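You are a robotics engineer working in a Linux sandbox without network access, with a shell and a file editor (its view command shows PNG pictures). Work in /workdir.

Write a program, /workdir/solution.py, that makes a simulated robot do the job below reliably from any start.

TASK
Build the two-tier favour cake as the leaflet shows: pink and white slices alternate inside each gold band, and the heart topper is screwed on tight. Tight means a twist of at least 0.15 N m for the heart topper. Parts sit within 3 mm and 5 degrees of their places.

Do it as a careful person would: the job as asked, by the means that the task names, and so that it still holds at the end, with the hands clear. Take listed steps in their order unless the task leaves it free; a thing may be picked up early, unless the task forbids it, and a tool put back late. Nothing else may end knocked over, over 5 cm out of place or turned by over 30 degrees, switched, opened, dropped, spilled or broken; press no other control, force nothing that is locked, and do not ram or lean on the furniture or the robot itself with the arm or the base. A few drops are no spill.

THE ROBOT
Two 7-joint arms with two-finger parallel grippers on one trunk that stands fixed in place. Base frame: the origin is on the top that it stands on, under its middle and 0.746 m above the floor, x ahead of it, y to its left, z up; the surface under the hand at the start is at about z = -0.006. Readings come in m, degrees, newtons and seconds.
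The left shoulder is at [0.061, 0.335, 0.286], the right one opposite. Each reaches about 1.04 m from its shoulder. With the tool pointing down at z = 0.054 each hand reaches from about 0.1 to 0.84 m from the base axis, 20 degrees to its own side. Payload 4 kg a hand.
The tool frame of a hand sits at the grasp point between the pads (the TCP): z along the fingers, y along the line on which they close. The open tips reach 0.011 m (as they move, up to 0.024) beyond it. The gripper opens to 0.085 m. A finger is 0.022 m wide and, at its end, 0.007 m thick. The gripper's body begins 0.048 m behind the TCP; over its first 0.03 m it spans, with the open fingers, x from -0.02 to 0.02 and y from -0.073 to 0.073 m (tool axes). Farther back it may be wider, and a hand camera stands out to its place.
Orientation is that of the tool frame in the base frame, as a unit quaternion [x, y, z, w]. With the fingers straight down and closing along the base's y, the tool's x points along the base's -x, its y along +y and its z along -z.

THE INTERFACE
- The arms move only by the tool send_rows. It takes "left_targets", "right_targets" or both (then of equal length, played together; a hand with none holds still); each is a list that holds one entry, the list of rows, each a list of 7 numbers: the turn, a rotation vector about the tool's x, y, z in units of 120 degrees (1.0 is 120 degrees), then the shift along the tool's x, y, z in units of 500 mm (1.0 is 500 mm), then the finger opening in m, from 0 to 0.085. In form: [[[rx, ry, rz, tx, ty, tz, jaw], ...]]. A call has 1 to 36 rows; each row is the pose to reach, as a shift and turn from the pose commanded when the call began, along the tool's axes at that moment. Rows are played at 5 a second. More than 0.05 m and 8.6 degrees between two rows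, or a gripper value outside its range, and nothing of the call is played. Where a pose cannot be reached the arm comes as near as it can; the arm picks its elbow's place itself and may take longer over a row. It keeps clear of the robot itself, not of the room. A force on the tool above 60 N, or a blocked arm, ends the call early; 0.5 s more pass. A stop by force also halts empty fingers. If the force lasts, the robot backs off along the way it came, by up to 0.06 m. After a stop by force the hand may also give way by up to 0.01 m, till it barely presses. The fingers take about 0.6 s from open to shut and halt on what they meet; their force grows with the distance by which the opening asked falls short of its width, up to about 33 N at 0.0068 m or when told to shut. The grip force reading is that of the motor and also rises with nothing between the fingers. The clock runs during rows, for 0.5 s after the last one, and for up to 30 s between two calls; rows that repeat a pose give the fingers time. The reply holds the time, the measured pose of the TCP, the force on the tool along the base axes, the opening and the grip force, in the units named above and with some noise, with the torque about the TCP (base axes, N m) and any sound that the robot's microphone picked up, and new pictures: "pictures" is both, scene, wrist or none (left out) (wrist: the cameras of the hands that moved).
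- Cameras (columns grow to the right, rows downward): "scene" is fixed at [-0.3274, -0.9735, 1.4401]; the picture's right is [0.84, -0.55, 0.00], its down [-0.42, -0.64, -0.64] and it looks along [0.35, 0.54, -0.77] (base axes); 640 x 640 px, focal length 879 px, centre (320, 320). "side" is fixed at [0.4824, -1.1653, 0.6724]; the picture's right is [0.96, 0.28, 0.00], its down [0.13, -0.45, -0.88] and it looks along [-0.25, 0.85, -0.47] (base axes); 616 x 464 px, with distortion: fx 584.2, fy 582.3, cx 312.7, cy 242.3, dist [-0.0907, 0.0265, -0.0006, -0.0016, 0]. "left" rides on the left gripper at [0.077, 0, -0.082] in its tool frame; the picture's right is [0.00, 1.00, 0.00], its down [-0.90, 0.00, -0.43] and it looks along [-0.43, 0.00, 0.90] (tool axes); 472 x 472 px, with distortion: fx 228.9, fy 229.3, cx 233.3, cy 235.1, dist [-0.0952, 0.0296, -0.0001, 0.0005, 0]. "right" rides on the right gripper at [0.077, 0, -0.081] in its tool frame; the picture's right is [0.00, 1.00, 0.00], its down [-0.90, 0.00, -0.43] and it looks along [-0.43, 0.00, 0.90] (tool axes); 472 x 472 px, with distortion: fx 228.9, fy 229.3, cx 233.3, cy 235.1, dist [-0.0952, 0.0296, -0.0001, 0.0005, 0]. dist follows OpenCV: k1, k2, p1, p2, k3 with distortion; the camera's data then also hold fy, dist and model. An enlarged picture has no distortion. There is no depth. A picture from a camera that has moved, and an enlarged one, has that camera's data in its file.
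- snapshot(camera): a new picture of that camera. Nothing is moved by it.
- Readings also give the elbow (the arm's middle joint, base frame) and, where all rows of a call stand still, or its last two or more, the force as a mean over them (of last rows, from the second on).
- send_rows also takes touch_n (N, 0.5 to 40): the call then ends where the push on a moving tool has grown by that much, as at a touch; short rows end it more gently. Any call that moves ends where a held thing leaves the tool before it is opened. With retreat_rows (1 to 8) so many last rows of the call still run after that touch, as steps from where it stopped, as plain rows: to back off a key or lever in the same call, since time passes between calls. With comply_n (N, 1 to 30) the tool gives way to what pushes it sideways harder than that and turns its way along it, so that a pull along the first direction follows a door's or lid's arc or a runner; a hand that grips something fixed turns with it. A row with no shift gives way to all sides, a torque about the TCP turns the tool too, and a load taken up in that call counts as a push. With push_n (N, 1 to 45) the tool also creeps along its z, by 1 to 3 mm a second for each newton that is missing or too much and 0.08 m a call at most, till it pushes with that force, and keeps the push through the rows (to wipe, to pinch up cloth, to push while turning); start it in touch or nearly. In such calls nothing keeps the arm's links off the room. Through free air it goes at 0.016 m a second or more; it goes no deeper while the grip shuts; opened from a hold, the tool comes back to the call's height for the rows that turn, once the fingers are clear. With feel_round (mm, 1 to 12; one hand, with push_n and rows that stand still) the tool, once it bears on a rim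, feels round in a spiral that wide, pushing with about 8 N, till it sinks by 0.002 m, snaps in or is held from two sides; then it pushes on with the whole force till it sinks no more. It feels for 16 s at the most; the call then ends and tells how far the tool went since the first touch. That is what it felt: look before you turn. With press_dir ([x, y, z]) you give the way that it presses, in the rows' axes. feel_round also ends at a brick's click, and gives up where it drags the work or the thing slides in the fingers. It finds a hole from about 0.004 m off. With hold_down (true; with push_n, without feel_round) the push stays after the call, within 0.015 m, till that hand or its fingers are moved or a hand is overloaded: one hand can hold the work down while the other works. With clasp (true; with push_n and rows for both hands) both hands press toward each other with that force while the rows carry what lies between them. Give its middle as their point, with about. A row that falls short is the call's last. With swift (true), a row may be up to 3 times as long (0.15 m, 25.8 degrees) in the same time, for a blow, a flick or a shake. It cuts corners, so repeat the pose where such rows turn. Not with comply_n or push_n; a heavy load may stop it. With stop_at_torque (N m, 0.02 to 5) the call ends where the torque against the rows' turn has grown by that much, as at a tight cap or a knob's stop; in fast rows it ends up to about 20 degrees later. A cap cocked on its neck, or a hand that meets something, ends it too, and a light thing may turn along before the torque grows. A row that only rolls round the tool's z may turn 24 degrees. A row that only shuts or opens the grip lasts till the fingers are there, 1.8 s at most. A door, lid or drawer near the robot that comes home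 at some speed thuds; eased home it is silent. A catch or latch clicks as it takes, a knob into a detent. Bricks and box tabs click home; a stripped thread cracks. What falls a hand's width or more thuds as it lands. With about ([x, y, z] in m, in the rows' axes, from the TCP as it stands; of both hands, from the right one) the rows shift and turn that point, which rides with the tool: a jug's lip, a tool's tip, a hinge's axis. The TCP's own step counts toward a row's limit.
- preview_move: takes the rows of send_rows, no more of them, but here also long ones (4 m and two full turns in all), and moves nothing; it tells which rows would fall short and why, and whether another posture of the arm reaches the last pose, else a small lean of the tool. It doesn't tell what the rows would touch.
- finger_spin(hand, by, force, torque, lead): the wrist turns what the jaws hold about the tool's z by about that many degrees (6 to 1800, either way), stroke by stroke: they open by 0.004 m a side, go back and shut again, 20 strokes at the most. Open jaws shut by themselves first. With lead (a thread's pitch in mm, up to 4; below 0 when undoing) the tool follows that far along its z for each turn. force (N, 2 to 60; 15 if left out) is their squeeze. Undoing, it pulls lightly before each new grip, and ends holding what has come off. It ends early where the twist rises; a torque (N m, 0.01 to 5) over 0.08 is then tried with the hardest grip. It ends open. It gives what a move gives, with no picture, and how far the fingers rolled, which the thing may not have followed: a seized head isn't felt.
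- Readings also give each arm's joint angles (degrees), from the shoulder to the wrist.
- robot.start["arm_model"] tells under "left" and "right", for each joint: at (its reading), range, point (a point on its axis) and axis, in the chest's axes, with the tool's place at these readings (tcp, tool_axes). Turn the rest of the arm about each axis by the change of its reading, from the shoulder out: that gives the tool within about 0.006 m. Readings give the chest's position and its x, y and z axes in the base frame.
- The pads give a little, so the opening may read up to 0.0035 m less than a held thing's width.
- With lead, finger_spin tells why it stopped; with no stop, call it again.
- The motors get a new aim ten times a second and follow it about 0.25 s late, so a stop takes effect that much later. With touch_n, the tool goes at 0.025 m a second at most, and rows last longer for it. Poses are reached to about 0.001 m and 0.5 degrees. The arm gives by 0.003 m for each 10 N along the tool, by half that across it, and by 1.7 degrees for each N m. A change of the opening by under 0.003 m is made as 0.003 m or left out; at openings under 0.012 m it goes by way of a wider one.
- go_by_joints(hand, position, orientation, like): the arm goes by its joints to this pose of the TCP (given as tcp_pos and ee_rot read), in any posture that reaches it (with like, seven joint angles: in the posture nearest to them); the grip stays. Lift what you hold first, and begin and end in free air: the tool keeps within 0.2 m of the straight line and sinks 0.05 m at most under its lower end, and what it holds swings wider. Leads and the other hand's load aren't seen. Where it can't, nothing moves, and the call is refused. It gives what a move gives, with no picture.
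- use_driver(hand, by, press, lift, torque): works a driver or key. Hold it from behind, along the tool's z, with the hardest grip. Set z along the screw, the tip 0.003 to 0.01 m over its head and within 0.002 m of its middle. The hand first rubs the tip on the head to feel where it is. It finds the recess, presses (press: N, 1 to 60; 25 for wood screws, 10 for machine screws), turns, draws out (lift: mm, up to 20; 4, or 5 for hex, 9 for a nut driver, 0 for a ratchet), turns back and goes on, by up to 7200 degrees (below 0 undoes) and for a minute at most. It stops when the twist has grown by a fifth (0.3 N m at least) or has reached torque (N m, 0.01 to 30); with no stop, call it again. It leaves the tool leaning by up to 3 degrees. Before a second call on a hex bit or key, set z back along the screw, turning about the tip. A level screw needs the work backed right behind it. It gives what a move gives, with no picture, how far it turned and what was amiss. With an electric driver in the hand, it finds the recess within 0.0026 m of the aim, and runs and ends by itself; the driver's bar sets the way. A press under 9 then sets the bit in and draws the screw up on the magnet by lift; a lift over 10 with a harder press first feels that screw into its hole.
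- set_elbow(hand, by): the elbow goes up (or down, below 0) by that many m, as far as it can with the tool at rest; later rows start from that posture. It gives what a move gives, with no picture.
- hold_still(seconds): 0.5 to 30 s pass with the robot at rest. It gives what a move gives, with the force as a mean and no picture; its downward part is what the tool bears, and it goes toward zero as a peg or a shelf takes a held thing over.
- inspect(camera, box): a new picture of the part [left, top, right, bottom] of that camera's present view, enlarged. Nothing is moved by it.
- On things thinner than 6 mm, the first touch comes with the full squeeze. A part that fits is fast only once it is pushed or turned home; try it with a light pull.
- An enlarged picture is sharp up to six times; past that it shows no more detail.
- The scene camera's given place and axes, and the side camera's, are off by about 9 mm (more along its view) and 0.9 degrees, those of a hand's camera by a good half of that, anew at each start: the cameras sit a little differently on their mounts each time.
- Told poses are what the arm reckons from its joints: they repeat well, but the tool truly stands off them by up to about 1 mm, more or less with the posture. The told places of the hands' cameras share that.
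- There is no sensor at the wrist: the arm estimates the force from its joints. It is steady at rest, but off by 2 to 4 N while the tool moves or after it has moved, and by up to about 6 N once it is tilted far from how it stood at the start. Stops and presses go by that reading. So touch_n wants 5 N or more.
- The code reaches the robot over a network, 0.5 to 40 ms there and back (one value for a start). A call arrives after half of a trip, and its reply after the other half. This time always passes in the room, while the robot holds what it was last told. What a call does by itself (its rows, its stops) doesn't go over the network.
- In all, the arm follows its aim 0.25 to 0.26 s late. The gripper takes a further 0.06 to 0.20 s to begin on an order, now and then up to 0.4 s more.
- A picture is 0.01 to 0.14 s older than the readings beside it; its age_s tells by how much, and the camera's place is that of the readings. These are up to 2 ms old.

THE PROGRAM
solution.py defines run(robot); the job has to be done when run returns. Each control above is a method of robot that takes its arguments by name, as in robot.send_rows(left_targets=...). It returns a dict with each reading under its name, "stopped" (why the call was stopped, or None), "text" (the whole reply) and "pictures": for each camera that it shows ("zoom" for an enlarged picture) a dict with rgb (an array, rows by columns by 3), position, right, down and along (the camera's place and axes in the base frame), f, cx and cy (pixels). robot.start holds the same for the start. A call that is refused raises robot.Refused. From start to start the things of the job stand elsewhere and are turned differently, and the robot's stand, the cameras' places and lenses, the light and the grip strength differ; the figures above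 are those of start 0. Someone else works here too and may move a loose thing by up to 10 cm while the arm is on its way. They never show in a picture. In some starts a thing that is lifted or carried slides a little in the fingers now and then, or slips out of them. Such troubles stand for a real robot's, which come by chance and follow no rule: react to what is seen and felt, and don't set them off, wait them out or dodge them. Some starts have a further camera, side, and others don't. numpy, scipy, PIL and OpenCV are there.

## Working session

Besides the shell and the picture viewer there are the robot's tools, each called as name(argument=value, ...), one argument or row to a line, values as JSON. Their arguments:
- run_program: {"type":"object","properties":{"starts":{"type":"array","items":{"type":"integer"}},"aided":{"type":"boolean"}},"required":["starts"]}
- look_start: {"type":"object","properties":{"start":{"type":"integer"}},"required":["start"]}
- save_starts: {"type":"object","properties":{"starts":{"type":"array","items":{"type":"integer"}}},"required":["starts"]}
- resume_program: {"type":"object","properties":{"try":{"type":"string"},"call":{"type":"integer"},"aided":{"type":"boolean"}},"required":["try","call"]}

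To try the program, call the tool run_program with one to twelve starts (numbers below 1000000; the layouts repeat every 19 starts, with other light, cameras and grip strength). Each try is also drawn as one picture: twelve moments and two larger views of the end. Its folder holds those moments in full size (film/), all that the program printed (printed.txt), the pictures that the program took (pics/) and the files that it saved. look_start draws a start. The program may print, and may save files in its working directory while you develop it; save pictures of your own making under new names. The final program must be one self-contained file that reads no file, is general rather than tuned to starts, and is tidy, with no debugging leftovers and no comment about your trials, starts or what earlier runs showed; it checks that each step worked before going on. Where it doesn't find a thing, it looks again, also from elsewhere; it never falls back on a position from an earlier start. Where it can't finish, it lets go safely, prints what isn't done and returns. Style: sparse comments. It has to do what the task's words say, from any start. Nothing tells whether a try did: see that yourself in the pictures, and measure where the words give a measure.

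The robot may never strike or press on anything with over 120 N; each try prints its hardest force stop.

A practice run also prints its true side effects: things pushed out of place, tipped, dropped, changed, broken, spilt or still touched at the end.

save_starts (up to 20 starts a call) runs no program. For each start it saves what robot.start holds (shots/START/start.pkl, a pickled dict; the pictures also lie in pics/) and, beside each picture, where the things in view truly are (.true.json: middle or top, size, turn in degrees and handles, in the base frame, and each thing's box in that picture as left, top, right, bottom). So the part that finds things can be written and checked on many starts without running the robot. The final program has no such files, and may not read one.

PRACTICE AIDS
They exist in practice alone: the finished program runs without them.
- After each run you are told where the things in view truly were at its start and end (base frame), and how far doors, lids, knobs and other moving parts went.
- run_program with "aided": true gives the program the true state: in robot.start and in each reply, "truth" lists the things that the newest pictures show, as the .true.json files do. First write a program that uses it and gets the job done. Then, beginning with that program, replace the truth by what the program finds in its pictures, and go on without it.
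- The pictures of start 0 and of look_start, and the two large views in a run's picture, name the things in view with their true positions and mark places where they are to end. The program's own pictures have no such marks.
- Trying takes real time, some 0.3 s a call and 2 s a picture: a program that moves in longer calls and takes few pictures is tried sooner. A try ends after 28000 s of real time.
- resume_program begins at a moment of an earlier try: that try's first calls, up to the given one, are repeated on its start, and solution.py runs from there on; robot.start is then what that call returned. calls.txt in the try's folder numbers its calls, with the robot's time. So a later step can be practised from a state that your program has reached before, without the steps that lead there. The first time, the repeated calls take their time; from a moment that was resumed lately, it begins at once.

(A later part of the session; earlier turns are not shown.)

```bash
cd /workdir/dev && sed -n 400,790p src/e_job.py
```

```text
        if abs(arm.width - grip.width) > 3.5 * MM:
            raise Trouble(f"the fingers missed the {part}")
        self.loose.remove(part)
        self.held, self.H, self.held_width, self.came_from = part, inv(arm.T) @ part.T, grip.width, [part.T]

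    def pick(self, part, grip):
        self.grasp(part, grip)
        self.arm.move(raised(self.arm.aim, 30 * MM), step=8 * MM, rest=2)
        self.measure_held()

    def carrying(self, T):
        """The tool pose that puts the held part at T."""
        return T @ inv(self.H)

    def let_go(self, rise=60 * MM):
        arm, self.held = self.arm, None
        arm.set_jaws(arm.width + ROOM_TO_LEAVE)
        arm.play([raised(arm.aim, 20 * MM)], step=8 * MM, rest=0)
        arm.opening = min(arm.width + 20 * MM, OPEN)
        arm.move(raised(arm.aim, rise - 20 * MM), step=0.02, rest=2)

    def set_down(self, T, slack=3 * MM):
        """Lowers the held part the last millimetres, till it stands."""
        if self.arm.ease(self.carrying(raised(T, -0.6 * MM)), 1 * MM, 6) > slack or not self.holding():
            raise Trouble(f"the {self.held} does not go down")

    def over_rod(self, turn):
        """Brings the held part's hole just over the rod's tip; returns that pose of the part."""
        arm, kind = self.arm, self.held.kind
        lift = ROD_TOP - SEAT_HEIGHT[kind]
        over = raised(self.seat(kind, turn), lift + 15 * MM)
        lens = (self.carrying(over) @ arm.mount)[:2, 3] - over[:2, 3]
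        back = min(np.linalg.norm(lens) - 35 * MM, 42 * MM)
        back += 60 * MM * (back < kind.radius + 18 * MM)
        self.travel(shift(*-back * unit(lens)) @ self.carrying(over))
        self.measure_held()
        self.measure_cake([BOARD])
        over = raised(self.seat(kind, turn), lift)
        arm.move(self.carrying(raised(over, 12 * MM)), step=0.02)
        self.measure_held()
        arm.move(self.carrying(raised(over, 3 * MM)), step=4 * MM)
        return over

    def onto_rod(self, turn, depth):
        """Feels round till the held part slips that far over the rod; returns the offset at which it did."""
        arm, over = self.arm, self.over_rod(turn)
        for x, y in np.vstack([(0, 0), circle(0.7 * MM, 5), circle(1.5 * MM, 7), circle(2.8 * MM, 12)]):
            arm.move(self.carrying(shift(x, y, (arm.aim @ self.H)[2, 3] - over[2, 3]) @ over), step=2 * MM)
            touched = arm.play([self.carrying(shift(x, y, -depth - 4 * MM) @ over)], step=1 * MM, touch_n=6)
            if not self.holding():
                break
            if not touched or (arm.T @ self.H)[2, 3] < over[2, 3] - depth:
                return shift(x, y)
            arm.move(raised(arm.aim, 3 * MM), step=2 * MM, rest=0)
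        raise Trouble(f"the {self.held} does not go onto the rod")

    def thread(self, turn):
        home = self.onto_rod(turn, THREAD_LENGTH + 3 * MM) @ self.seat(self.held.kind, turn)
        self.arm.ease(self.carrying(raised(home, 3 * MM)), 4 * MM, 8)
        self.set_down(home)

    def start_topper(self, turn):
        self.onto_rod(turn, 4 * MM)
        self.twist(100 * DEG, 8 * DEG, stop_at_torque=2 * SNUG)

    def twist(self, angle, pace, **options):
        """Turns the held topper clockwise, bearing down on it so that the board stays put."""
        T = self.arm.aim @ self.H
        return self.arm.play([self.carrying(T @ spin(-angle * k / 3)) for k in (1, 2, 3)], turn=pace, rest=2, push_n=13,
                             **options)

    def take_topper(self):
        """Grips the topper on the rod, with the wrist wound back for a stroke."""
        arm, part, grip = self.arm, self.built(TOPPER)[0], grips(TOPPER)[0]
        part.T = min((part.T, part.T @ spin(np.pi)), key=lambda T: abs(arm.polar(T @ grip.G)[2] - 45 * DEG))
        if apart(arm.aim, part.T) > 10 * MM:
            arm.opening = CLEAR_OF_HEART
            self.travel(raised(part.T @ grip.G, 40 * MM))
        else:
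            back = arm.polar(arm.aim)[2] - arm.polar(part.T @ grip.G)[2]
            arm.play([arm.aim @ spin(back * k / 3) for k in (1, 2, 3)], turn=16 * DEG, rest=2)
            arm.aim = arm.T
        self.measure(part)
        arm.move(part.T @ grip.G, step=4 * MM)
        arm.set_jaws(0)
        self.H = inv(arm.aim) @ part.T

    def tighten(self):
        """Turns the topper home stroke by stroke, till its twist stays well above that of the free thread."""
        arm, part, free = self.arm, self.built(TOPPER)[0], []
        self.use(arm)
        for stroke in range(16):
            self.take_topper()
            free.append(arm.reading("ft_torque")[2])
            for _ in range(8):
                angle = arm.polar(arm.aim)[2] + (60 if stroke < FREE_STROKES else 120) * DEG
                if self.tight or angle < 5 * DEG or not self.twist(angle, 7 * DEG, stop_at_torque=SNUG):
                    break
                felt = []
                while len(felt) < 4 or len(felt) < 14 and SNUG / 2 < np.mean(felt[-3:]) <= SNUG:
                    self.twist(1.5 * DEG, 1 * DEG)
                    felt.append(arm.reading("ft_torque")[2] - np.mean(free))
                self.tight = np.mean(felt[-3:]) > SNUG
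            part.T = arm.T @ self.H
            if self.tight:
                return self.let_go()
            arm.set_jaws(CLEAR_OF_HEART)
            free.append(arm.reading("ft_torque")[2])
        raise Trouble("the heart topper does not get tight")

    def lay_band(self, turn):
        kind = self.held.kind
        self.bring(raised(self.seat(kind, turn), 25 * MM))
        self.measure_cake([BOARD, PLATE])
        self.check_room(raised(self.seat(kind, turn), 2 * MM))
        self.arm.move(self.carrying(raised(self.seat(kind, turn), 7 * MM)), step=6 * MM)
        self.set_down(self.seat(kind, turn))
        down = self.arm.aim  # a band that has caught on the disc drops over it when it is moved about
        self.arm.play([shift(x, y) @ down for x, y in circle(1.2 * MM, 8)] + [down], step=0.7 * MM, touch_n=12)

    def set_slice(self, turn):
        """Lowers a slice wide of its neighbours, slides it in over the band and sets it down."""
        arm, kind = self.arm, self.held.kind
        wide = shift(x=6 * MM)
        self.bring(raised(self.seat(kind, turn) @ wide, kind.height + 12 * MM))
        self.measure_cake([PLATE, SMALL_BAND] if kind is SMALL_SLICE else [BOARD, LARGE_BAND])
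        seat = self.seat(kind, turn)
        self.check_room(seat)
        arm.move(self.carrying(raised(seat @ wide, kind.height + 5 * MM)), step=4 * MM)
        way = raised(seat @ wide, 19 * MM), raised(seat, 19 * MM), raised(seat, 6 * MM)
        arm.move(*map(self.carrying, way), step=3 * MM, touch_n=7, rest=0)
        self.set_down(seat, 6 * MM)

    def check_room(self, T):
        if not self.fits(self.arm.width + ROOM_TO_LEAVE, self.carrying(T), cloud_of(self.others()), 0):
            raise Trouble(f"the fingers have no room to set the {self.held} down")

    def mount(self, turn):
        """Puts the held part on the cake."""
        part, kind = self.held, self.held.kind
        method = (self.set_slice if kind in SLICES else self.lay_band if kind in BANDS
                  else self.start_topper if kind is TOPPER else self.thread)
        if kind is TOPPER:
            turn += 40 * DEG - self.arm.polar(self.carrying(self.seat(kind, turn)))[2]
        for tries_left in (2, 1, 0):
            try:
                method(turn)
                break
            except Trouble:
                if not (tries_left and self.holding()):
                    raise
                self.lift_clear()
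        part.T = self.arm.T @ self.H if kind is TOPPER else self.seat(kind, turn)
        self.loose.append(part)
        self.let_go()
        self.measure(part, rise=0.1 if kind in SLICES else 0.8)
        if kind in BANDS:
            self.measure_cake([BOARD, PLATE])
        self.accept(part)

    def lift_clear(self):
        """Raises the hand straight up; a held part that may be on the rod, till it is off it."""
        arm = self.arm
        rise = np.clip(0.2 - arm.aim[2, 3], 10 * MM, 40 * MM)
        if self.held and apart(arm.aim @ self.H, self.cake[0].T) < 15 * MM:
            rise = max(arm.table + ROD_TOP + 15 * MM - (arm.aim @ self.H)[2, 3], 5 * MM)
        arm.play([raised(arm.aim, rise)], step=6 * MM)

    def nearest_seat(self, part):
        return min(self.seats(part.kind, part.colour), key=lambda T: apart(T, part.T))

    def miss(self, part):
        """How far a part is off its place; up to 1 is well."""
        off = inv(self.nearest_seat(part)) @ part.T
        aside, above = np.linalg.norm(off[:2, 3]) / MM, off[2, 3] / MM
        if part.kind in BANDS:
            return max(min(aside / 1.2, above / 1.3), aside / 2.5)
        if part.kind in SLICES:
            return max(aside / 2.3, above / 3, np.linalg.norm(rotvec(off)) / (3.8 * DEG))
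        return max(aside / 3, above / (9 if part.kind is TOPPER else 4), lean(off) / (5 * DEG))

    def accept(self, part):
        """Counts a part on the cake as built if it sits in its place; else it stays loose, and so is set anew."""
        kind, miss = part.kind, self.miss(part)
        if miss > 1 and (self.tries < 4 or miss > 2 or kind is TOPPER):
            return False
        self.loose.remove(part)
        self.cake.append(part)
        return True

    def put_down(self, spots):
        """Sets the held part on the table."""
        arm, part, cloud = self.arm, self.held, cloud_of(self.others())
        for _, spot in sorted(enumerate(spots), key=lambda s: arm.strain(self.carrying(s[1])) + 0.02 * s[0]):
            tool = self.carrying(spot)
            if self.fits(arm.width + ROOM_TO_LEAVE, tool, cloud) and arm.reaches(arm.route(arm.aim, tool, 0.2)):
                break
        else:
            raise Trouble(f"there is no place to put the {part} down")
        self.travel(raised(tool, HOVER))
        with suppress(Trouble):
            self.measure_held()
        arm.play([self.carrying(raised(spot, 8 * MM))], step=5 * MM, touch_n=7)
        arm.play([self.carrying(raised(spot, -1 * MM))], step=1 * MM, touch_n=6)
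        part.T = spot
        self.loose.append(part)
        self.let_go()

    def shove(self, part, goals):
        """Pushes a part that no grip suits toward the open, with the shut fingertips."""
        cloud, body, ways = cloud_of(self.others(part)), cloud_of([part]), []
        middle, solids = np.r_[body[:, :2].mean(0), self.arm.table], Solids([(part.kind.shape, np.eye(4))])
        for bearing in np.arange(24) * 15 * DEG:
            along = spin(bearing)[:3, 0]
            moves = [shift(*length * along) for length in np.arange(0, 51, 10) * MM]
            gaps = [clearance(solids, move @ part.T, cloud) for move in moves]
            if min(gaps) < min(gaps[0] - 1 * MM, 3 * MM):
                continue
            point = middle + (((body - middle) @ along).min() - 18 * MM) * along + (3 * MM + tip_reach(0)) * UP
            outside = -cv2.pointPolygonTest(self.area, apply(moves[-1], middle)[:2].tolist(), True)
            cost = self.effort(replace(part, T=moves[-1] @ part.T), goals) - 60 * min(gaps[-1], 0.06) + 60 * max(outside, 0)
            for arm, turn, tilt in product(self.arms, np.arange(4) * 90 * DEG, np.array([0, -25, 25]) * DEG):
                start = tool_pose(point + 11 * MM * abs(tilt) * UP, bearing + turn, tilt)
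                strain = max(arm.strain(T) for T in (raised(start, HOVER), start, moves[-1] @ start))
                if strain < 5 and self.fits(0, start, body) and all(self.fits(0, move @ start, cloud) for move in moves):
                    ways.append((cost + strain + 2 * abs(tilt), arm, start, moves[-1]))
        if ways:
            _, arm, start, move = min(ways, key=lambda way: way[0])
            start = raised(start, arm.table - self.arm.table)
            self.use(arm)
            arm.opening = 0.0
            self.travel(raised(start, HOVER))
            arm.play([start, move @ start], step=3 * MM, touch_n=6)
            arm.move(raised(arm.aim, HOVER), step=0.01)

    def add(self, kind):
        """Puts one more part of that kind on the cake, or at least where that will be easier."""
        parts = [p for p in self.loose if p.kind is kind]
        parts = [p for p in parts if self.on_cake(p.T)] or [p for p in parts if not p.lies()] or parts
        if not parts:
            raise Trouble(f"no {kind.name} is in sight")
        if self.on_cake(parts[0].T) and self.accept(parts[0]):
            return
        for part, seats in self.errands(parts) if not parts[0].lies() else ():
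            if plan := self.plan(part, seats):
                self.pick(part, plan.grip)
                return self.mount(heading(plan.goal))
        part = parts[0]
        spots = self.free_spots(part, self.free_seats(kind, part.colour))
        plan = spots and self.plan(part, spots)
        if spots and not plan and part.lies():
            spots = self.free_spots(part, spots[:8], resting(kind, -part.T[2, :3]))
            plan = spots and self.plan(part, spots)
        if not plan:
            if spots and not self.on_cake(part.T):
                self.shove(part, spots[:8])
            self.loose.remove(part)
            raise Trouble(f"the {part} cannot be reached")
        self.pick(part, plan.grip)
        self.put_down([plan.goal])

    def follow_turn(self, views):
        """Finds how far the whole cake has turned on the table."""
        slices, axis, trials = [p for p in self.cake if p.kind in SLICES], shift(*self.cake[0].T[:3, 3]), []
        for turn in sorted(np.arange(-24, 9, 2) * DEG, key=abs):
            turned = [replace(p, T=axis @ spin(turn) @ inv(axis) @ p.T) for p in slices]
            match, _ = fit(views, turned, self.others(*slices), (1, 1, 0.1, 0, 0, 3), (3, 2, 1.5, 1, 1), axis)
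            trials.append((match, wrap(heading(turned[0].T) - heading(slices[0].T))))
            if match > 0.75:
                break
        turn = max(trials)[1]
        self.turned += turn
        for part in slices:
            part.T = axis @ spin(turn) @ inv(axis) @ part.T

    def look_over(self, floor, parts):
        """Measures these parts of a tier from two sides."""
        views = [self.arm.zoom(floor, *parts) for _ in self.stand_over()]
        self.measure_cake([BOARD])
        self.follow_turn(views)
        for part in (floor, *parts):
            trials = []
            for x, y in np.vstack([(0, 0), circle(2.8 * MM, 6 * (part is not floor))]):
                trial = replace(part, T=shift(x, y) @ self.nearest_seat(part))
                spread = (1, 1, 1, 1, 1, 0) if part.kind in BANDS else freedom(part, 1.5, 0.1)
                trial.match, _ = fit(views, [trial], self.others(part), spread, (2, 2, 1.5, 1, 1))
                trials.append(trial)
            best = max(trials, key=lambda p: p.match + 0.1 * (p is trials[0]))
            part.T, part.match = best.T, best.match

    def nudge(self, band):
        """Pushes a band back to the middle with the side of the shut fingers."""
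        arm, seat = self.arm, self.nearest_seat(band)
        x, y = band.T[:2, 3] - seat[:2, 3]
        out, arm.opening = unit(np.array([x, y, 0])), 0.0
        point = seat[:3, 3] + (band.kind.radius + 11.5 * MM) * out + (10 * MM + tip_reach(0)) * UP
        home = min((tool_pose(point, np.arctan2(y, x) + turn) for turn in (0, np.pi)), key=arm.strain)
        outside = shift(*10 * MM * out) @ home
        self.travel(raised(outside, HOVER))
        arm.move(outside, step=5 * MM, touch_n=8)
        arm.play([home], step=0.7 * MM, touch_n=6)
        arm.move(outside, raised(outside, HOVER), step=0.01)

    def reseat(self, part):
        """Eases a slice into its place without lifting it out."""
        if plan := self.plan(part, [self.nearest_seat(part)]):
            self.cake.remove(part)
            self.loose.append(part)
            with suppress(Trouble):
                self.grasp(part, plan.grip)
                self.measure_cake([FLOOR[part.kind]])
                seat = self.nearest_seat(part)
                self.arm.play([self.carrying(raised(T, 1 * MM)) for T in (part.T, seat)], step=1 * MM, turn=1 * DEG)
                self.set_down(seat)
            self.loose = [p for p in self.loose if p.kind is not part.kind]
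            self.cake.append(part)
            self.let_go()

    def true_up(self, kind):
        """Checks that the tier of these slices is still in place, and sets right what has shifted."""
        floor, parts, fixes = *self.built(FLOOR[kind]), self.built(SMALL_BAND) + self.built(kind), Counter()
        self.look_over(floor, parts)
        while off := [p for p in parts if p.match > 0.5 and self.miss(p) > 1 and fixes[p] < 2]:
            part = min(off, key=lambda p: (fixes[p], p.kind is kind, -self.miss(p)))
            fixes[part] += 1
            with suppress(Trouble):
                self.reseat(part) if part.kind is kind else self.nudge(part)
            self.look_over(floor, parts)

    def recover(self):
        """Frees the hand without harm."""
        arm = self.arm
        if not self.holding():
            self.held = None
            arm.set_jaws(max(arm.opening, arm.width + ROOM_TO_LEAVE))
        self.lift_clear()
        if self.held:
            self.put_down(self.free_spots(self.held, self.free_seats(self.held.kind, self.held.colour)) + self.came_from)

    def undone(self):
        """The steps still to do, in the leaflet's order."""
        short = [k for k in STEPS if len(self.built(k)) < sum(n for (kind, _), n in STOCK.items() if kind is k)]
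        return short or [TOPPER] * (not self.tight)

    def build(self):
        self.survey()
        self.work_through(LARGE_SLICE)
        with suppress(Trouble):
            self.true_up(LARGE_SLICE)
        self.work_through(TOPPER)
        self.true_up(SMALL_SLICE)

    def work_through(self, last):
        trouble, most = None, 0
        while last in self.undone():
            if len(self.cake) > most:
                most, self.tries, self.tried = len(self.cake), 0, Counter()
            self.tries += 1
            if self.tries > PATIENCE:
                raise Trouble(trouble or f"no grip was found for the {self.undone()[0].name}")
            try:
                if trouble:
                    self.recover()
                    self.search(self.tries % 2 * 0.03)
                self.tighten() if self.built(TOPPER) else self.add(self.undone()[0])
                trouble = None
            except Trouble as error:
                trouble = str(error)


def run(robot):
    job = Job(robot)
    try:
        job.build()
    except (Trouble, robot.Refused) as trouble:
        print(f"Stopped, because {trouble}. Not done: {', '.join(kind.name for kind in job.undone())}.")
        with suppress(Trouble, robot.Refused):
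            job.recover()
    with suppress(Trouble, robot.Refused):
        job.park(job.arm)
    for part in job.cake[1:]:
        if job.miss(part) > 1.3:
            print(f"Not right: the {part} is off its place.")
```

```bash
cd /workdir/dev && cat src/b_vision.py
```

```text
# ---------------------------------------------------------------- seeing

class View:
    """A picture of a hand camera, aimed by that hand's calibration."""

    def __init__(self, picture, mount, eye, opening):
        self.image = cv2.GaussianBlur(picture["rgb"].astype(np.float32), (0, 0), 0.8) + 12
        self.size = np.array(self.image.shape[1::-1])
        self.focal = np.array([picture["f"], picture.get("fy", picture["f"])])
        self.centre = np.array([picture["cx"], picture["cy"]]) - 0.5
        self.dist = picture.get("dist", np.zeros(5))
        self.tool = camera_pose(picture) @ inv(mount)
        self.gripper = (hand_shape(round(opening, 3), 1.3 * MM, wrist=False), self.tool)
        self.aim(mount @ eye)

    def aim(self, mount):
        self.T = self.tool @ mount
        self.eye = self.T[:3, 3]

    def project(self, points):
        q = (points - self.eye) @ self.T[:3, :3]
        x, y = q[:, :2].T / np.maximum(q[:, 2], 1e-3)
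        k1, k2, p1, p2, k3 = self.dist
        r = x * x + y * y
        gain = 1 + r * (k1 + r * (k2 + r * k3))
        bent = [x * gain + 2 * p1 * x * y + p2 * (r + 2 * x * x), y * gain + p1 * (r + 2 * y * y) + 2 * p2 * x * y]
        return np.stack(bent, 1) * self.focal + self.centre

    def within(self, uv, margin=4):
        return ((uv > margin) & (uv < self.size - 1 - margin)).all(-1)

    def sample(self, uv):
        uv = np.clip(uv, -10, 5000).astype(np.float32)
        return cv2.remap(self.image, uv[..., 0], uv[..., 1], cv2.INTER_LINEAR, borderMode=cv2.BORDER_REPLICATE)

    def solids(self, parts):
        return Solids([self.gripper] + [(p.kind.shape, p.T) for p in parts])

    def sees(self, points, solids):
        return self.within(self.project(points)) & ~solids.hide(points, self.eye)

    def colours(self, points):
        return np.log(self.sample(self.project(points)[None])[0])

    def colour(self, points):
        return np.median(self.colours(points), axis=0)

    def scale(self, point):
        return self.focal[0] / max((point - self.eye) @ self.T[:3, 2], 0.03)

    def nearest_edges(self, uv, normal, reach, falling):
        """Offset and strength of the likeliest edge along each normal; falling marks the colours that should drop."""
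        steps = np.arange(-reach - 1.5, reach + 1.6, 0.5)
        line = uv[:, None] + normal[:, None] * steps[:, None]
        across = normal[:, None, ::-1] * (-1, 1)
        profile = np.mean([self.sample(line + k * across) for k in (-1.5, 0, 1.5)], axis=0)
        change = profile[:, 2:] - profile[:, :-2]
        slope, steps = np.linalg.norm(change, axis=2), steps[1:-1]
        peak = (slope[:, 1:-1] >= slope[:, :-2]) & (slope[:, 1:-1] > slope[:, 2:])
        wrong_way = (change * falling[:, None]).sum(2) > 0.25 * slope
        strength = slope / profile[:, 1:-1].mean(2)
        merit = (np.minimum(strength, 0.12) * np.where(wrong_way, 0.3, 1) * np.exp(-(steps / reach) ** 2))[:, 1:-1] * peak
        best, row = merit.argmax(1) + 1, np.arange(len(uv))
        a, b, c = slope[row, best - 1], slope[row, best], slope[row, best + 1]
        offset = steps[best] + np.clip(0.25 * (a - c) / np.minimum(a - 2 * b + c, -1e-9), -0.3, 0.3)
        return offset, strength[row, best] * (merit.max(1) > 0) * np.where(wrong_way[row, best], 0.6, 1)


def camera_pose(picture):
    axes = np.array([picture["right"], picture["down"], picture["along"]]).T
    return pose(picture["position"], Rotation.from_matrix(axes).as_rotvec())


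def table_turn(picture):
    """How the table stands to the robot: the way that most long level lines in the room run, or run square to."""
    ends = cv2.createLineSegmentDetector().detect(cv2.cvtColor(picture["rgb"], cv2.COLOR_RGB2GRAY))[0].reshape(-1, 2, 2)
    length = np.linalg.norm(ends[:, 0] - ends[:, 1], axis=1)
    rays = np.insert(ends - (picture["cx"], picture["cy"]), 2, picture["f"], axis=2) @ camera_pose(picture)[:3, :3].T
    x, y, _ = np.cross(rays[:, 0], rays[:, 1]).T
    turns = np.arange(-30, 30, 0.25) * DEG
    votes = np.exp(-(wrap(4 * (np.arctan2(y, x) - turns[:, None])) / (6 * DEG)) ** 2) @ (length * (length > 25))
    return turns[votes.argmax()]


class Edges:
    """Where a view shows the edges of a part, searched within reach of where they should be."""

    def __init__(self, view, part, solids, reach):
        self.view, self.part = view, part
        local, tangents, sort = part.kind.shape.outline(apply(inv(part.T), view.eye))
        points = apply(part.T, local)
        seen = view.sees(points, solids)
        self.shown = seen[sort != FOOT].mean() if (sort != FOOT).any() else 0.0
        self.local, points, self.sort = local[seen], points[seen], sort[seen]
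        self.target, self.normal = np.zeros((2, 0, 2))
        self.weight, self.hit, self.merit = np.zeros((3, 0))
        if not seen.any():
            return
        uv = view.project(points)
        along = view.project(points + 1e-4 * tangents[seen] @ part.T[:3, :3].T) - uv
        self.normal = unit(along[:, ::-1] * (-1, 1) + 1e-12)
        scale = view.scale(points.mean(0))
        pixels = np.clip(reach * scale, 1.5, 40)
        lit = np.linalg.norm(apply(part.T, part.kind.height * UP) - view.tool[:3, 3]) > 50 * MM
        falling = np.c_[lit * (self.sort == TOP), {"white": 1, "pink": -1}.get(part.colour, 0) * (self.sort == STRIPE),
                        np.zeros(len(uv))]
        offset, strength = view.nearest_edges(uv, self.normal, pixels, falling)
        self.target = uv + offset[:, None] * self.normal
        noise = 0.4 + 0.1 * MM * scale
        self.weight = (np.clip(strength / 0.06, 0, 1) ** 2 / (1 + (3 * offset / pixels) ** 2) ** 2
                       * np.where(self.sort == FOOT, 1 if part.in_hand else 0.3, 1) / noise ** 2)
        self.merit = np.clip(strength / 0.05, 0, 1) / (1 + (offset / (0.7 + 0.15 * MM * scale)) ** 2)
        self.hit = (abs(offset) < 0.6 + 0.25 * MM * scale) & (strength > 0.025)

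    def equations(self, T):
        """World points, how each edge's pixel moves with its point, and the pixel errors."""
        points = apply(T, self.local)
        uv = self.view.project(points)
        rate = [((self.view.project(points + 1e-5 * axis) - uv) * self.normal).sum(1) / 1e-5 for axis in np.eye(3)]
        return points, np.stack(rate, 1), ((self.target - uv) * self.normal).sum(1)


def motion_rows(points, rate, frame):
    """How the pixel errors change with a small shift and turn in that frame."""
    return np.c_[rate @ frame[:3, :3], np.cross(points - frame[:3, 3], rate) @ frame[:3, :3]]


def fit(views, parts, others, spread, reaches, frame=None, anchor=None):
    """Moves the parts together onto their edges; returns the share of edges met and the share in view.

    spread is how far they may shift (mm) and turn (degrees) along the axes of frame."""
    frame = shift(*parts[0].T[:3, 3]) if frame is None else frame
    spread = np.maximum(np.array(spread) * np.repeat([MM, DEG], 3), 1e-7)
    before = [p.T for p in parts] if anchor is None else [anchor]
    away = inv(frame) @ parts[0].T @ inv(before[0]) @ frame
    x = np.r_[away[:3, 3], rotvec(away)]
    for reach in reaches:
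        found = []
        for view in views:
            solids = view.solids(others + parts)
            found += [Edges(view, p, solids, reach * MM) for p in parts]
        H, g = np.diag(spread ** -2.0), -x / spread ** 2
        for edges in found:
            points, rate, error = edges.equations(edges.part.T)
            J = motion_rows(points, rate, frame @ shift(*x[:3]))
            H += J.T @ (J * edges.weight[:, None])
            g += J.T @ (edges.weight * error)
        x += np.linalg.solve(H, g)
        for p, T in zip(parts, before):
            p.T = frame @ pose(x[:3], x[3:]) @ inv(frame) @ T
    hits = np.concatenate([e.hit[e.sort != FOOT] for e in found])
    return hits.sum() / max(len(hits), 15), np.mean([e.shown for e in found])


def freedom(part, shift_mm, rise_mm, turn=6):
    """How a fit may move a part that rests on something level."""
    if part.leans():
        return shift_mm, shift_mm, 1.5, 6, 6, turn
    return shift_mm, shift_mm, rise_mm, 0, 0, turn if part.kind.period else 0


def table_colour(view, table):
    x, y = np.meshgrid(np.arange(0.08, 0.5, 0.012), np.arange(-0.5, 0.5, 0.012))
    points = at_height(np.c_[x.ravel(), y.ravel()], table)
    points = points[view.sees(points, view.solids([]))]
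    colours = view.colours(points)
    tint = colours - colours.mean(1, keepdims=True)
    grey = colours[np.linalg.norm(tint - np.median(tint, axis=0), axis=1) < 0.06]
    return np.percentile(grey, 35, axis=0) if len(grey) else np.median(colours, axis=0)


def colour_name(c):
    """Names a colour given in log units against the table's."""
    red, blue = c[0] - c[1], c[2] - c[1]
    if red > 0.55 and blue < 0.35 * red:
        return "red"
    if blue < -0.15 and red > 0.05 and red - blue > 0.27:
        return "gold"
    if red > 0.28 and blue > 0.1 * red:
        return "pink"
    return "white" if c.mean() > 0.04 else "grey"


def colour_of(view, part, table_shade):
    """The part's colour if it is one that its kind comes in, else None."""
    kind = part.kind

    def name(points):
        points = apply(part.T, points)
        points = points[view.sees(points, view.solids([]))]
        return colour_name(view.colour(points) - table_shade) if len(points) else None

    if kind in SLICES:
        top = kind.shape.edges[kind.shape.edges[:, 12] == TOP]
        face = view.colour(apply(part.T, top[:, :3] - 2.5 * MM * top[:, 9:12])) - table_shade
        rose = view.colour(apply(part.T, at_height(circle(4 * MM, 8), kind.height + 12 * MM))) - table_shade
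        if (face - rose).mean() < 0.2 or face[0] < 0:
            return None
        return "white" if rose[0] - rose[1] > face[0] - face[1] + 0.1 else "pink"
    if kind in PILLARS:
        wanted = "white" if kind is LONG_PILLAR else "pink"
        return wanted if name(at_height(circle(8.5 * MM, 16), kind.height)) == wanted else None
    if kind in BANDS:
        return "gold" if name(at_height(circle(kind.radius, 40), kind.height)) == "gold" else None
    if kind is TOPPER:
        return "red" if name(np.array([(x, 0, 42 * MM) for x in (-9 * MM, -5 * MM, 5 * MM, 9 * MM)])) == "red" else None
    return "white" if name(at_height(circle(0.7 * kind.radius, 24), kind.height)) == "white" else None


CELL = 1.5 * MM


def guesses(view, kind, table, table_shade):
    """Poses at which the view suggests an upright part of that kind."""
    ahead = view.eye[:2] + 0.25 * view.eye[2] * unit(view.T[:2, 2] + 1e-9)
    span, pad = int(min(1.15 * view.eye[2], 0.42) / CELL), 70
    grid = np.stack(np.mgrid[-span:span, -span:span], -1) * CELL + ahead

    def level(height):
        """The view laid flat at that height, as red, green and blue against the table's, and where it holds."""
        uv = view.project(at_height(grid.reshape(-1, 2), table + height)).reshape(grid.shape)
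        flat = cv2.GaussianBlur(np.log(view.sample(uv)), (0, 0), 0.6) - table_shade.astype(np.float32)
        return *flat.transpose(2, 0, 1), view.within(uv).astype(np.float32)

    def gold(height):
        red, green, blue, valid = level(height)
        return np.pad(np.clip((green - blue) / 0.4, 0, 1) * np.clip(red / 0.3 + 1, 0, 1) * valid, pad)

    def correlate(image, offsets, weights=1.0):
        total = np.zeros(grid.shape[:2], np.float32)
        for (i, j), w in zip(np.round(offsets / CELL).astype(int) + pad, np.broadcast_to(weights, len(offsets))):
            total += np.float32(w) * image[i:i + 2 * span, j:j + 2 * span]
        return total / len(offsets)

    angles = np.arange(0, kind.period, 7.5 * DEG) if kind in SLICES else np.zeros(1)
    if kind in BANDS:
        rim = gold(kind.height)
        scores = [correlate(rim, circle(kind.radius, 60)) - 0.5 * correlate(rim, circle(kind.radius - 15 * MM, 30))]
    elif kind is TOPPER:
        red, green, blue, valid = level(39 * MM)
        heart = np.pad(np.clip((red - np.maximum(green, blue) - 0.3) / 0.5, 0, 1) * (red > -0.8) * valid, pad)
        scores = [0.6 * correlate(heart, circle(2 * MM, 6)) + 0.6 * correlate(gold(14 * MM), circle(9 * MM, 12)) - 0.1]
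    else:
        red, _, _, valid = level(kind.height)
        gradient = np.stack(np.gradient(red))
        gradient *= valid / np.maximum(np.hypot(*gradient), 0.04)
        gx, gy = np.pad(gradient[0], pad), np.pad(gradient[1], pad)
        e = kind.shape.edges
        e = e[(e[:, 12] == TOP) & (abs(e[:, 2] - kind.height) < 5 * MM)]
        e = e[::max(1, len(e) // 30)]
        scores = [correlate(gx, e[:, :2] @ turn, -(e[:, 9:11] @ turn)[:, 0])
                  + correlate(gy, e[:, :2] @ turn, -(e[:, 9:11] @ turn)[:, 1])
                  for turn in (spin(a)[:2, :2].T for a in angles)]
    scores = np.array(scores)
    best = scores.max(0) * (grid[..., 0] > -0.02) * (grid[..., 0] < 0.66)
    peaks = np.argwhere((best == ndimage.maximum_filter(best, 15)) & (best > (0.3 if kind.radius > 0.05 else 0.55)))
    peaks = sorted(peaks, key=lambda ij: -best[tuple(ij)])[:16 if kind in SLICES + PILLARS else 3]
    return [shift(*grid[i, j], table) @ spin(angles[scores[:, i, j].argmax()] + extra)
            for i, j in peaks for extra in np.arange(8 if kind is TOPPER else 1) * np.pi / 8]


def overlap(a, b):
    """Whether two parts would fill the same space."""
    lower, upper = sorted((a, b), key=lambda p: p.T[2, 3])
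    small, large = sorted((a, b), key=lambda p: p.kind.radius)
    if a.leans() or b.leans():
        return Solids([(large.kind.shape, large.T)]).distance(apply(small.T, small.kind.shape.cloud)).min() < -5 * MM
    if upper.T[2, 3] - lower.T[2, 3] > max(lower.kind.height - 5 * MM, (4 if upper.kind in SLICES else 10) * MM):
        return False
    if small.kind in BANDS:
        return a.kind is b.kind or large.kind not in BANDS and 10 * MM < apart(a.T, b.T) < large.kind.radius
    if large.kind in BANDS and apart(a.T, b.T) + 0.6 * small.kind.radius < large.kind.radius:
        return False
    return apart(a.T, b.T) < large.kind.radius + 0.3 * small.kind.radius


def detect(view, table, kinds=KINDS, known=(), rise=0.7, least=0.7, hints=()):
    """The upright parts that the view shows on the table, beside the known ones."""
    table_shade = table_colour(view, table)
    known, found = list(known), []
    for kind in kinds:
        for T in [*hints, *guesses(view, kind, table, table_shade)]:
            part = Part(kind, T)
            part.colour = "gold" if kind in BANDS else colour_of(view, part, table_shade)
            if not part.colour or any(overlap(part, p) for p in known):
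                continue
            part.match, shown = fit([view], [part], known, freedom(part, 4, rise, 15), (5, 4, 3, 2.5, 2, 1.5))
            part.colour = colour_of(view, part, table_shade)
            if part.colour and part.match > least and shown > 0.55 and abs(part.T[2, 3] - table) < 3 * rise * MM + 2 * MM:
                found.append(part)
    kept = []
    for part in sorted(found, key=lambda p: -p.match - 2 * p.kind.radius):
        if not any(overlap(part, p) for p in kept):
            kept.append(part)
    return kept


def tinted(colour, c):
    """How well colours, in log units against the table's, suit a part of that colour; 1 or more is well."""
    red, green, blue = np.moveaxis(c, -1, 0)
    if colour == "white":
        return np.minimum(red, blue) / 0.08
    return np.minimum((red - green) / 0.2, (blue - green) / 0.03) if colour == "pink" else (red - blue) / 0.45


def detect_lying(view, table, kind, colour, known, area):
    """The best fits of a toppled part within that area, beside the known ones."""
    table_shade, solids, rests = table_colour(view, table), view.solids(known), ways_to_lie(kind)
    log = np.log(view.image)
    gx, gy = np.gradient(log, axis=1), np.gradient(log, axis=0)
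    slopes = np.array([np.linalg.norm(gx * np.cos(a) + gy * np.sin(a), axis=2) for a in np.arange(8) * np.pi / 8])
    edgy = np.clip((slopes - np.roll(slopes, 4, 0)) / 0.04, 0, 1) * (slopes > 0.88 * slopes.max(0))
    edgy = ndimage.gaussian_filter(ndimage.maximum_filter(edgy, (1, 3, 3)), (0, 0.8, 0.8))
    edgy -= 0.5 * edgy.mean(0)

    spots = at_height(np.mgrid[0:0.62:0.003, -0.7:0.7:0.003].reshape(2, -1).T, table + 15 * MM)
    spots = spots[view.within(view.project(spots), 10) & (np.linalg.norm(spots - view.eye, axis=1) < 1.6 * view.eye[2])]
    u, v = np.round(view.project(spots)).astype(int).T
    spots = spots[ndimage.maximum_filter(tinted(colour, log - table_shade), 5)[v, u] > 1]
    spots = spots[np.array([cv2.pointPolygonTest(area, xy, True) > -0.08 for xy in spots[:, :2].tolist()], bool)]
    tiles, trials = spots[:, :2] // 0.045 @ (100, 1), []
    for tile in (spots[tiles == number] for number in np.unique(tiles)):
        tile, scored = tile[view.sees(tile, solids)], []
        for rest, turn in product(rests if len(tile) > 8 else (), np.arange(36) * 10 * DEG):
            T = shift(*tile[:, :2].mean(0), table) @ spin(turn) @ rest
            points, tangents, _ = kind.shape.outline(apply(inv(T), view.eye))
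            uv = view.project(apply(T, points))
            du, dv = (view.project(apply(T, points + 1e-4 * tangents)) - uv).T
            facing = np.round(np.arctan2(-du, dv) * 8 / np.pi).astype(int) % 8
            moves = view.project(tile) - view.project(tile.mean(0)[None])
            u, v = np.moveaxis(np.clip(np.round(uv + moves[:, None]), 0, view.size - 1).astype(int), -1, 0)
            scores = edgy[facing, v, u].mean(1)
            scored.append((scores.max(), shift(*tile[scores.argmax()] - tile.mean(0)) @ T))
        trials += sorted(scored, key=lambda s: -s[0])[:6]
    found = []
    for _, T in sorted(trials, key=lambda s: -s[0])[:24]:
        part = Part(kind, T, colour)
        part.match, shown = fit([view], [part], known, freedom(part, 4, 1, 15), (5, 4, 3, 2.5, 2, 1.5))
        cloud = apply(part.T, kind.shape.cloud)
        suits = tinted(colour, view.colours((cloud + cloud.mean(0)) / 2) - table_shade) > 1
        if part.match > 0.68 and shown > 0.5 and suits.mean() > 0.4 and not any(overlap(part, p) for p in known):
            found.append(part)
    return sorted(found, key=lambda p: -p.match)[:3]


def detect_leaning(view, table, kind, colour, known):
    """The best fits of a band or plate that rests with one side on something."""
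    table_shade, found = table_colour(view, table), []
    for tilt in (6 * DEG, 14 * DEG):
        middles = guesses(view, kind, table + kind.radius * np.sin(tilt), table_shade)
        for T, turn in product(middles, np.arange(8) * 45 * DEG):
            part = Part(kind, T @ spin(turn) @ pose(rot=(tilt, 0, 0)), colour)
            part.match, shown = fit([view], [part], known, (6, 6, 3, 4, 4, 0), (9, 7, 5, 4, 3, 2.5, 2, 1.5))
            if part.match > 0.75 and shown > 0.55 and colour_of(view, part, table_shade):
                found.append(part)
    return sorted(found, key=lambda p: -p.match)[:2]


def detect_toppled(view, table, kind, colour, known, area):
    if ways_to_lie(kind):
        return detect_lying(view, table, kind, colour, known, area)
    return detect_leaning(view, table, kind, colour, known)


def detect_on_cake(wide, close, kind, colour, cake, hints):
    """The best fit of a part anywhere on the cake: wide views suggest poses, close ones from two sides try them."""
    board, found = cake[0], []
    middle = np.float32(board.T[:2, 3] + circle(10 * MM, 8))
    decks = {p.kind: p.T[2, 3] + p.kind.height for p in cake if p.kind in (BOARD, PLATE, *SLICES)}
    for view, deck in product(wide, decks.values()):
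        seen = detect(view, deck, [kind], cake, rise=3, least=0.6) + detect_toppled(view, deck, kind, colour, cake, middle)
        hints = hints + [p.T for p in seen if apart(p.T, board.T) < BOARD.radius + kind.radius]
    shades = [table_colour(view, board.T[2, 3]) for view in wide]
    for T in hints:
        part = Part(kind, T, colour)
        part.match, shown = fit(close, [part], cake, freedom(part, 4, 1, 15), (6, 5, 4, 3, 2, 1.5, 1, 1))
        coloured = any(colour_of(view, part, shade) == colour for view, shade in zip(wide, shades))
        if shown > 0.3 and (coloured or part.lies()) and not any(overlap(part, p) for p in cake):
            found.append(part)
    return sorted(found, key=lambda p: -p.match + 0.04 * p.leans())[:1]


def agreed_parts(views, table):
    """What several views show alike, once the camera's unknown offset across the tool is taken out."""
    seen = [(v.tool[:2, :2], p) for v in views for p in detect(v, table, rise=6, least=0.55)]
    if not seen:
        return [], np.zeros(3)
    turns, xy = np.array([t for t, _ in seen]), np.array([p.T[:2, 3] for _, p in seen])
    alike = np.array([[str(p) == str(q) for _, q in seen] for _, p in seen])

    def closeness(offset):
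        moved = xy + turns @ offset
        return alike * np.exp(-((moved - moved[:, None]) ** 2).sum(2) / (9 * MM) ** 2)

    offset = max(np.mgrid[-24:25, -24:25].reshape(2, -1).T * MM, key=lambda o: closeness(o).sum())
    near, parts = closeness(offset), []
    for i in np.argsort(-near.sum(1)):
        part = seen[i][1]
        part.T[:2, 3] = near[i] @ (xy + turns @ offset) / near[i].sum()
        if near[i].sum() > 1.3 and not any(overlap(part, p) for p in parts):
            parts.append(part)
    return parts, np.r_[offset, 0]


def adjust(views, mount, table, ahead):
    """The camera's true seat on its hand, the table's height and the parts on it, and how well they agree."""
    views = [copy(view) for view in views]
    for view in views:
        view.aim(mount @ shift(z=ahead))
    parts, offset = agreed_parts(views, table)
    first_part, first_view = 7, 7 + 3 * len(parts)
    spread = np.r_[[6 * MM] * 3, [0.6 * DEG] * 3, 10 * MM, np.tile([20 * MM, 20 * MM, 20 * DEG], len(parts)),
                   np.tile([0.35 * MM] * 3 + [0.05 * DEG] * 3, len(views))]
    x = np.r_[offset @ mount[:3, :3] + (0, 0, ahead), 0, 0, 0, table, np.zeros(len(spread) - 7)]
    mean = np.r_[np.zeros(6), x[6:]]
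    before, tools = [shift(*p.T[:2, 3]) @ spin(heading(p.T)) for p in parts], [v.tool for v in views]
    for reach in (10, 10, 8, 8, 6, 5, 4, 3, 2.5, 2, 2, 1.5, 1.5, 1.5):
        for part, T, (dx, dy, turn) in zip(parts, before, x[first_part:first_view].reshape(-1, 3)):
            part.T = shift(dx, dy, x[6]) @ T @ spin(turn)
        H, g, hits = np.diag(spread ** -2.0), (mean - x) / spread ** 2, []
        for i, (view, slack) in enumerate(zip(views, x[first_view:].reshape(-1, 6))):
            view.tool = tools[i] @ pose(slack[:3], slack[3:])
            view.aim(mount @ pose(x[:3], x[3:6]))
            solids = view.solids(parts)
            for j, part in enumerate(parts):
                edges = Edges(view, part, solids, reach * MM)
                points, rate, error = edges.equations(part.T)
                J, k, n = np.zeros((len(points), len(x))), first_part + 3 * j, first_view + 6 * i
                J[:, :6] = -motion_rows(points, rate, view.T)
                J[:, [k, k + 1, 6, k + 2]] = motion_rows(points, rate, shift(*part.T[:3, 3]))[:, [0, 1, 2, 5]]
                J[:, n:n + 6] = -motion_rows(points, rate, view.tool)
                H += J.T @ (J * edges.weight[:, None])
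                g += J.T @ (edges.weight * error)
                hits += list(edges.hit[edges.sort == TOP])
        x += np.linalg.solve(H, g)
    return pose(x[:3], x[3:6]), x[6], parts, sum(hits) / max(len(hits), 500)


def calibrate(views, mount, table):
    """The best adjustment, begun with the camera at different places along its view."""
    trials = []
    for ahead in (0, 18 * MM, -18 * MM):
        trials.append(adjust(views, mount, table, ahead))
        if trials[-1][-1] > 0.85:
            break
    return max(trials, key=lambda trial: trial[-1])


SLIDES = [pose((x * MM, 0, z * MM), (0, pitch * DEG, roll * DEG))
          for (x, z), pitch, roll in product(((0, 0), (4, 0), (-4, 0), (0, 4), (0, -4)), (0, -6, 6), (0, -7, 7))]


def fit_held(view, part, others):
    """The part as it sits in the hand; it counts as having slid only if that explains the view clearly better."""
    def merit(p):
        merits = Edges(view, p, view.solids(others + [p]), 1 * MM).merit
        return merits.sum() / max(len(merits), 15)

    still = replace(part, in_hand=True)
    still.match, _ = fit([view], [still], others, (0.4, 0.4, 0.3, 0.1, 0.15, 0.4), (2.5, 2, 1.5, 1, 1), view.tool)
    slides = SLIDES if part.kind in SLICES else SLIDES[::3]
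    trials = [replace(still, T=view.tool @ slide @ inv(view.tool) @ part.T) for slide in slides]
    for trial in trials:
        fit([view], [trial], others, (1, 0.3, 1, 0.2, 1.5, 3), (6, 5, 4, 3), view.tool)
        trial.match, _ = fit([view], [trial], others, (1, 0.3, 1, 0.2, 1, 3), (3, 2.5, 2, 1.5, 1, 1), view.tool, part.T)
    return max(trials + [still], key=lambda p: merit(p) + 0.06 * (p is still))
```

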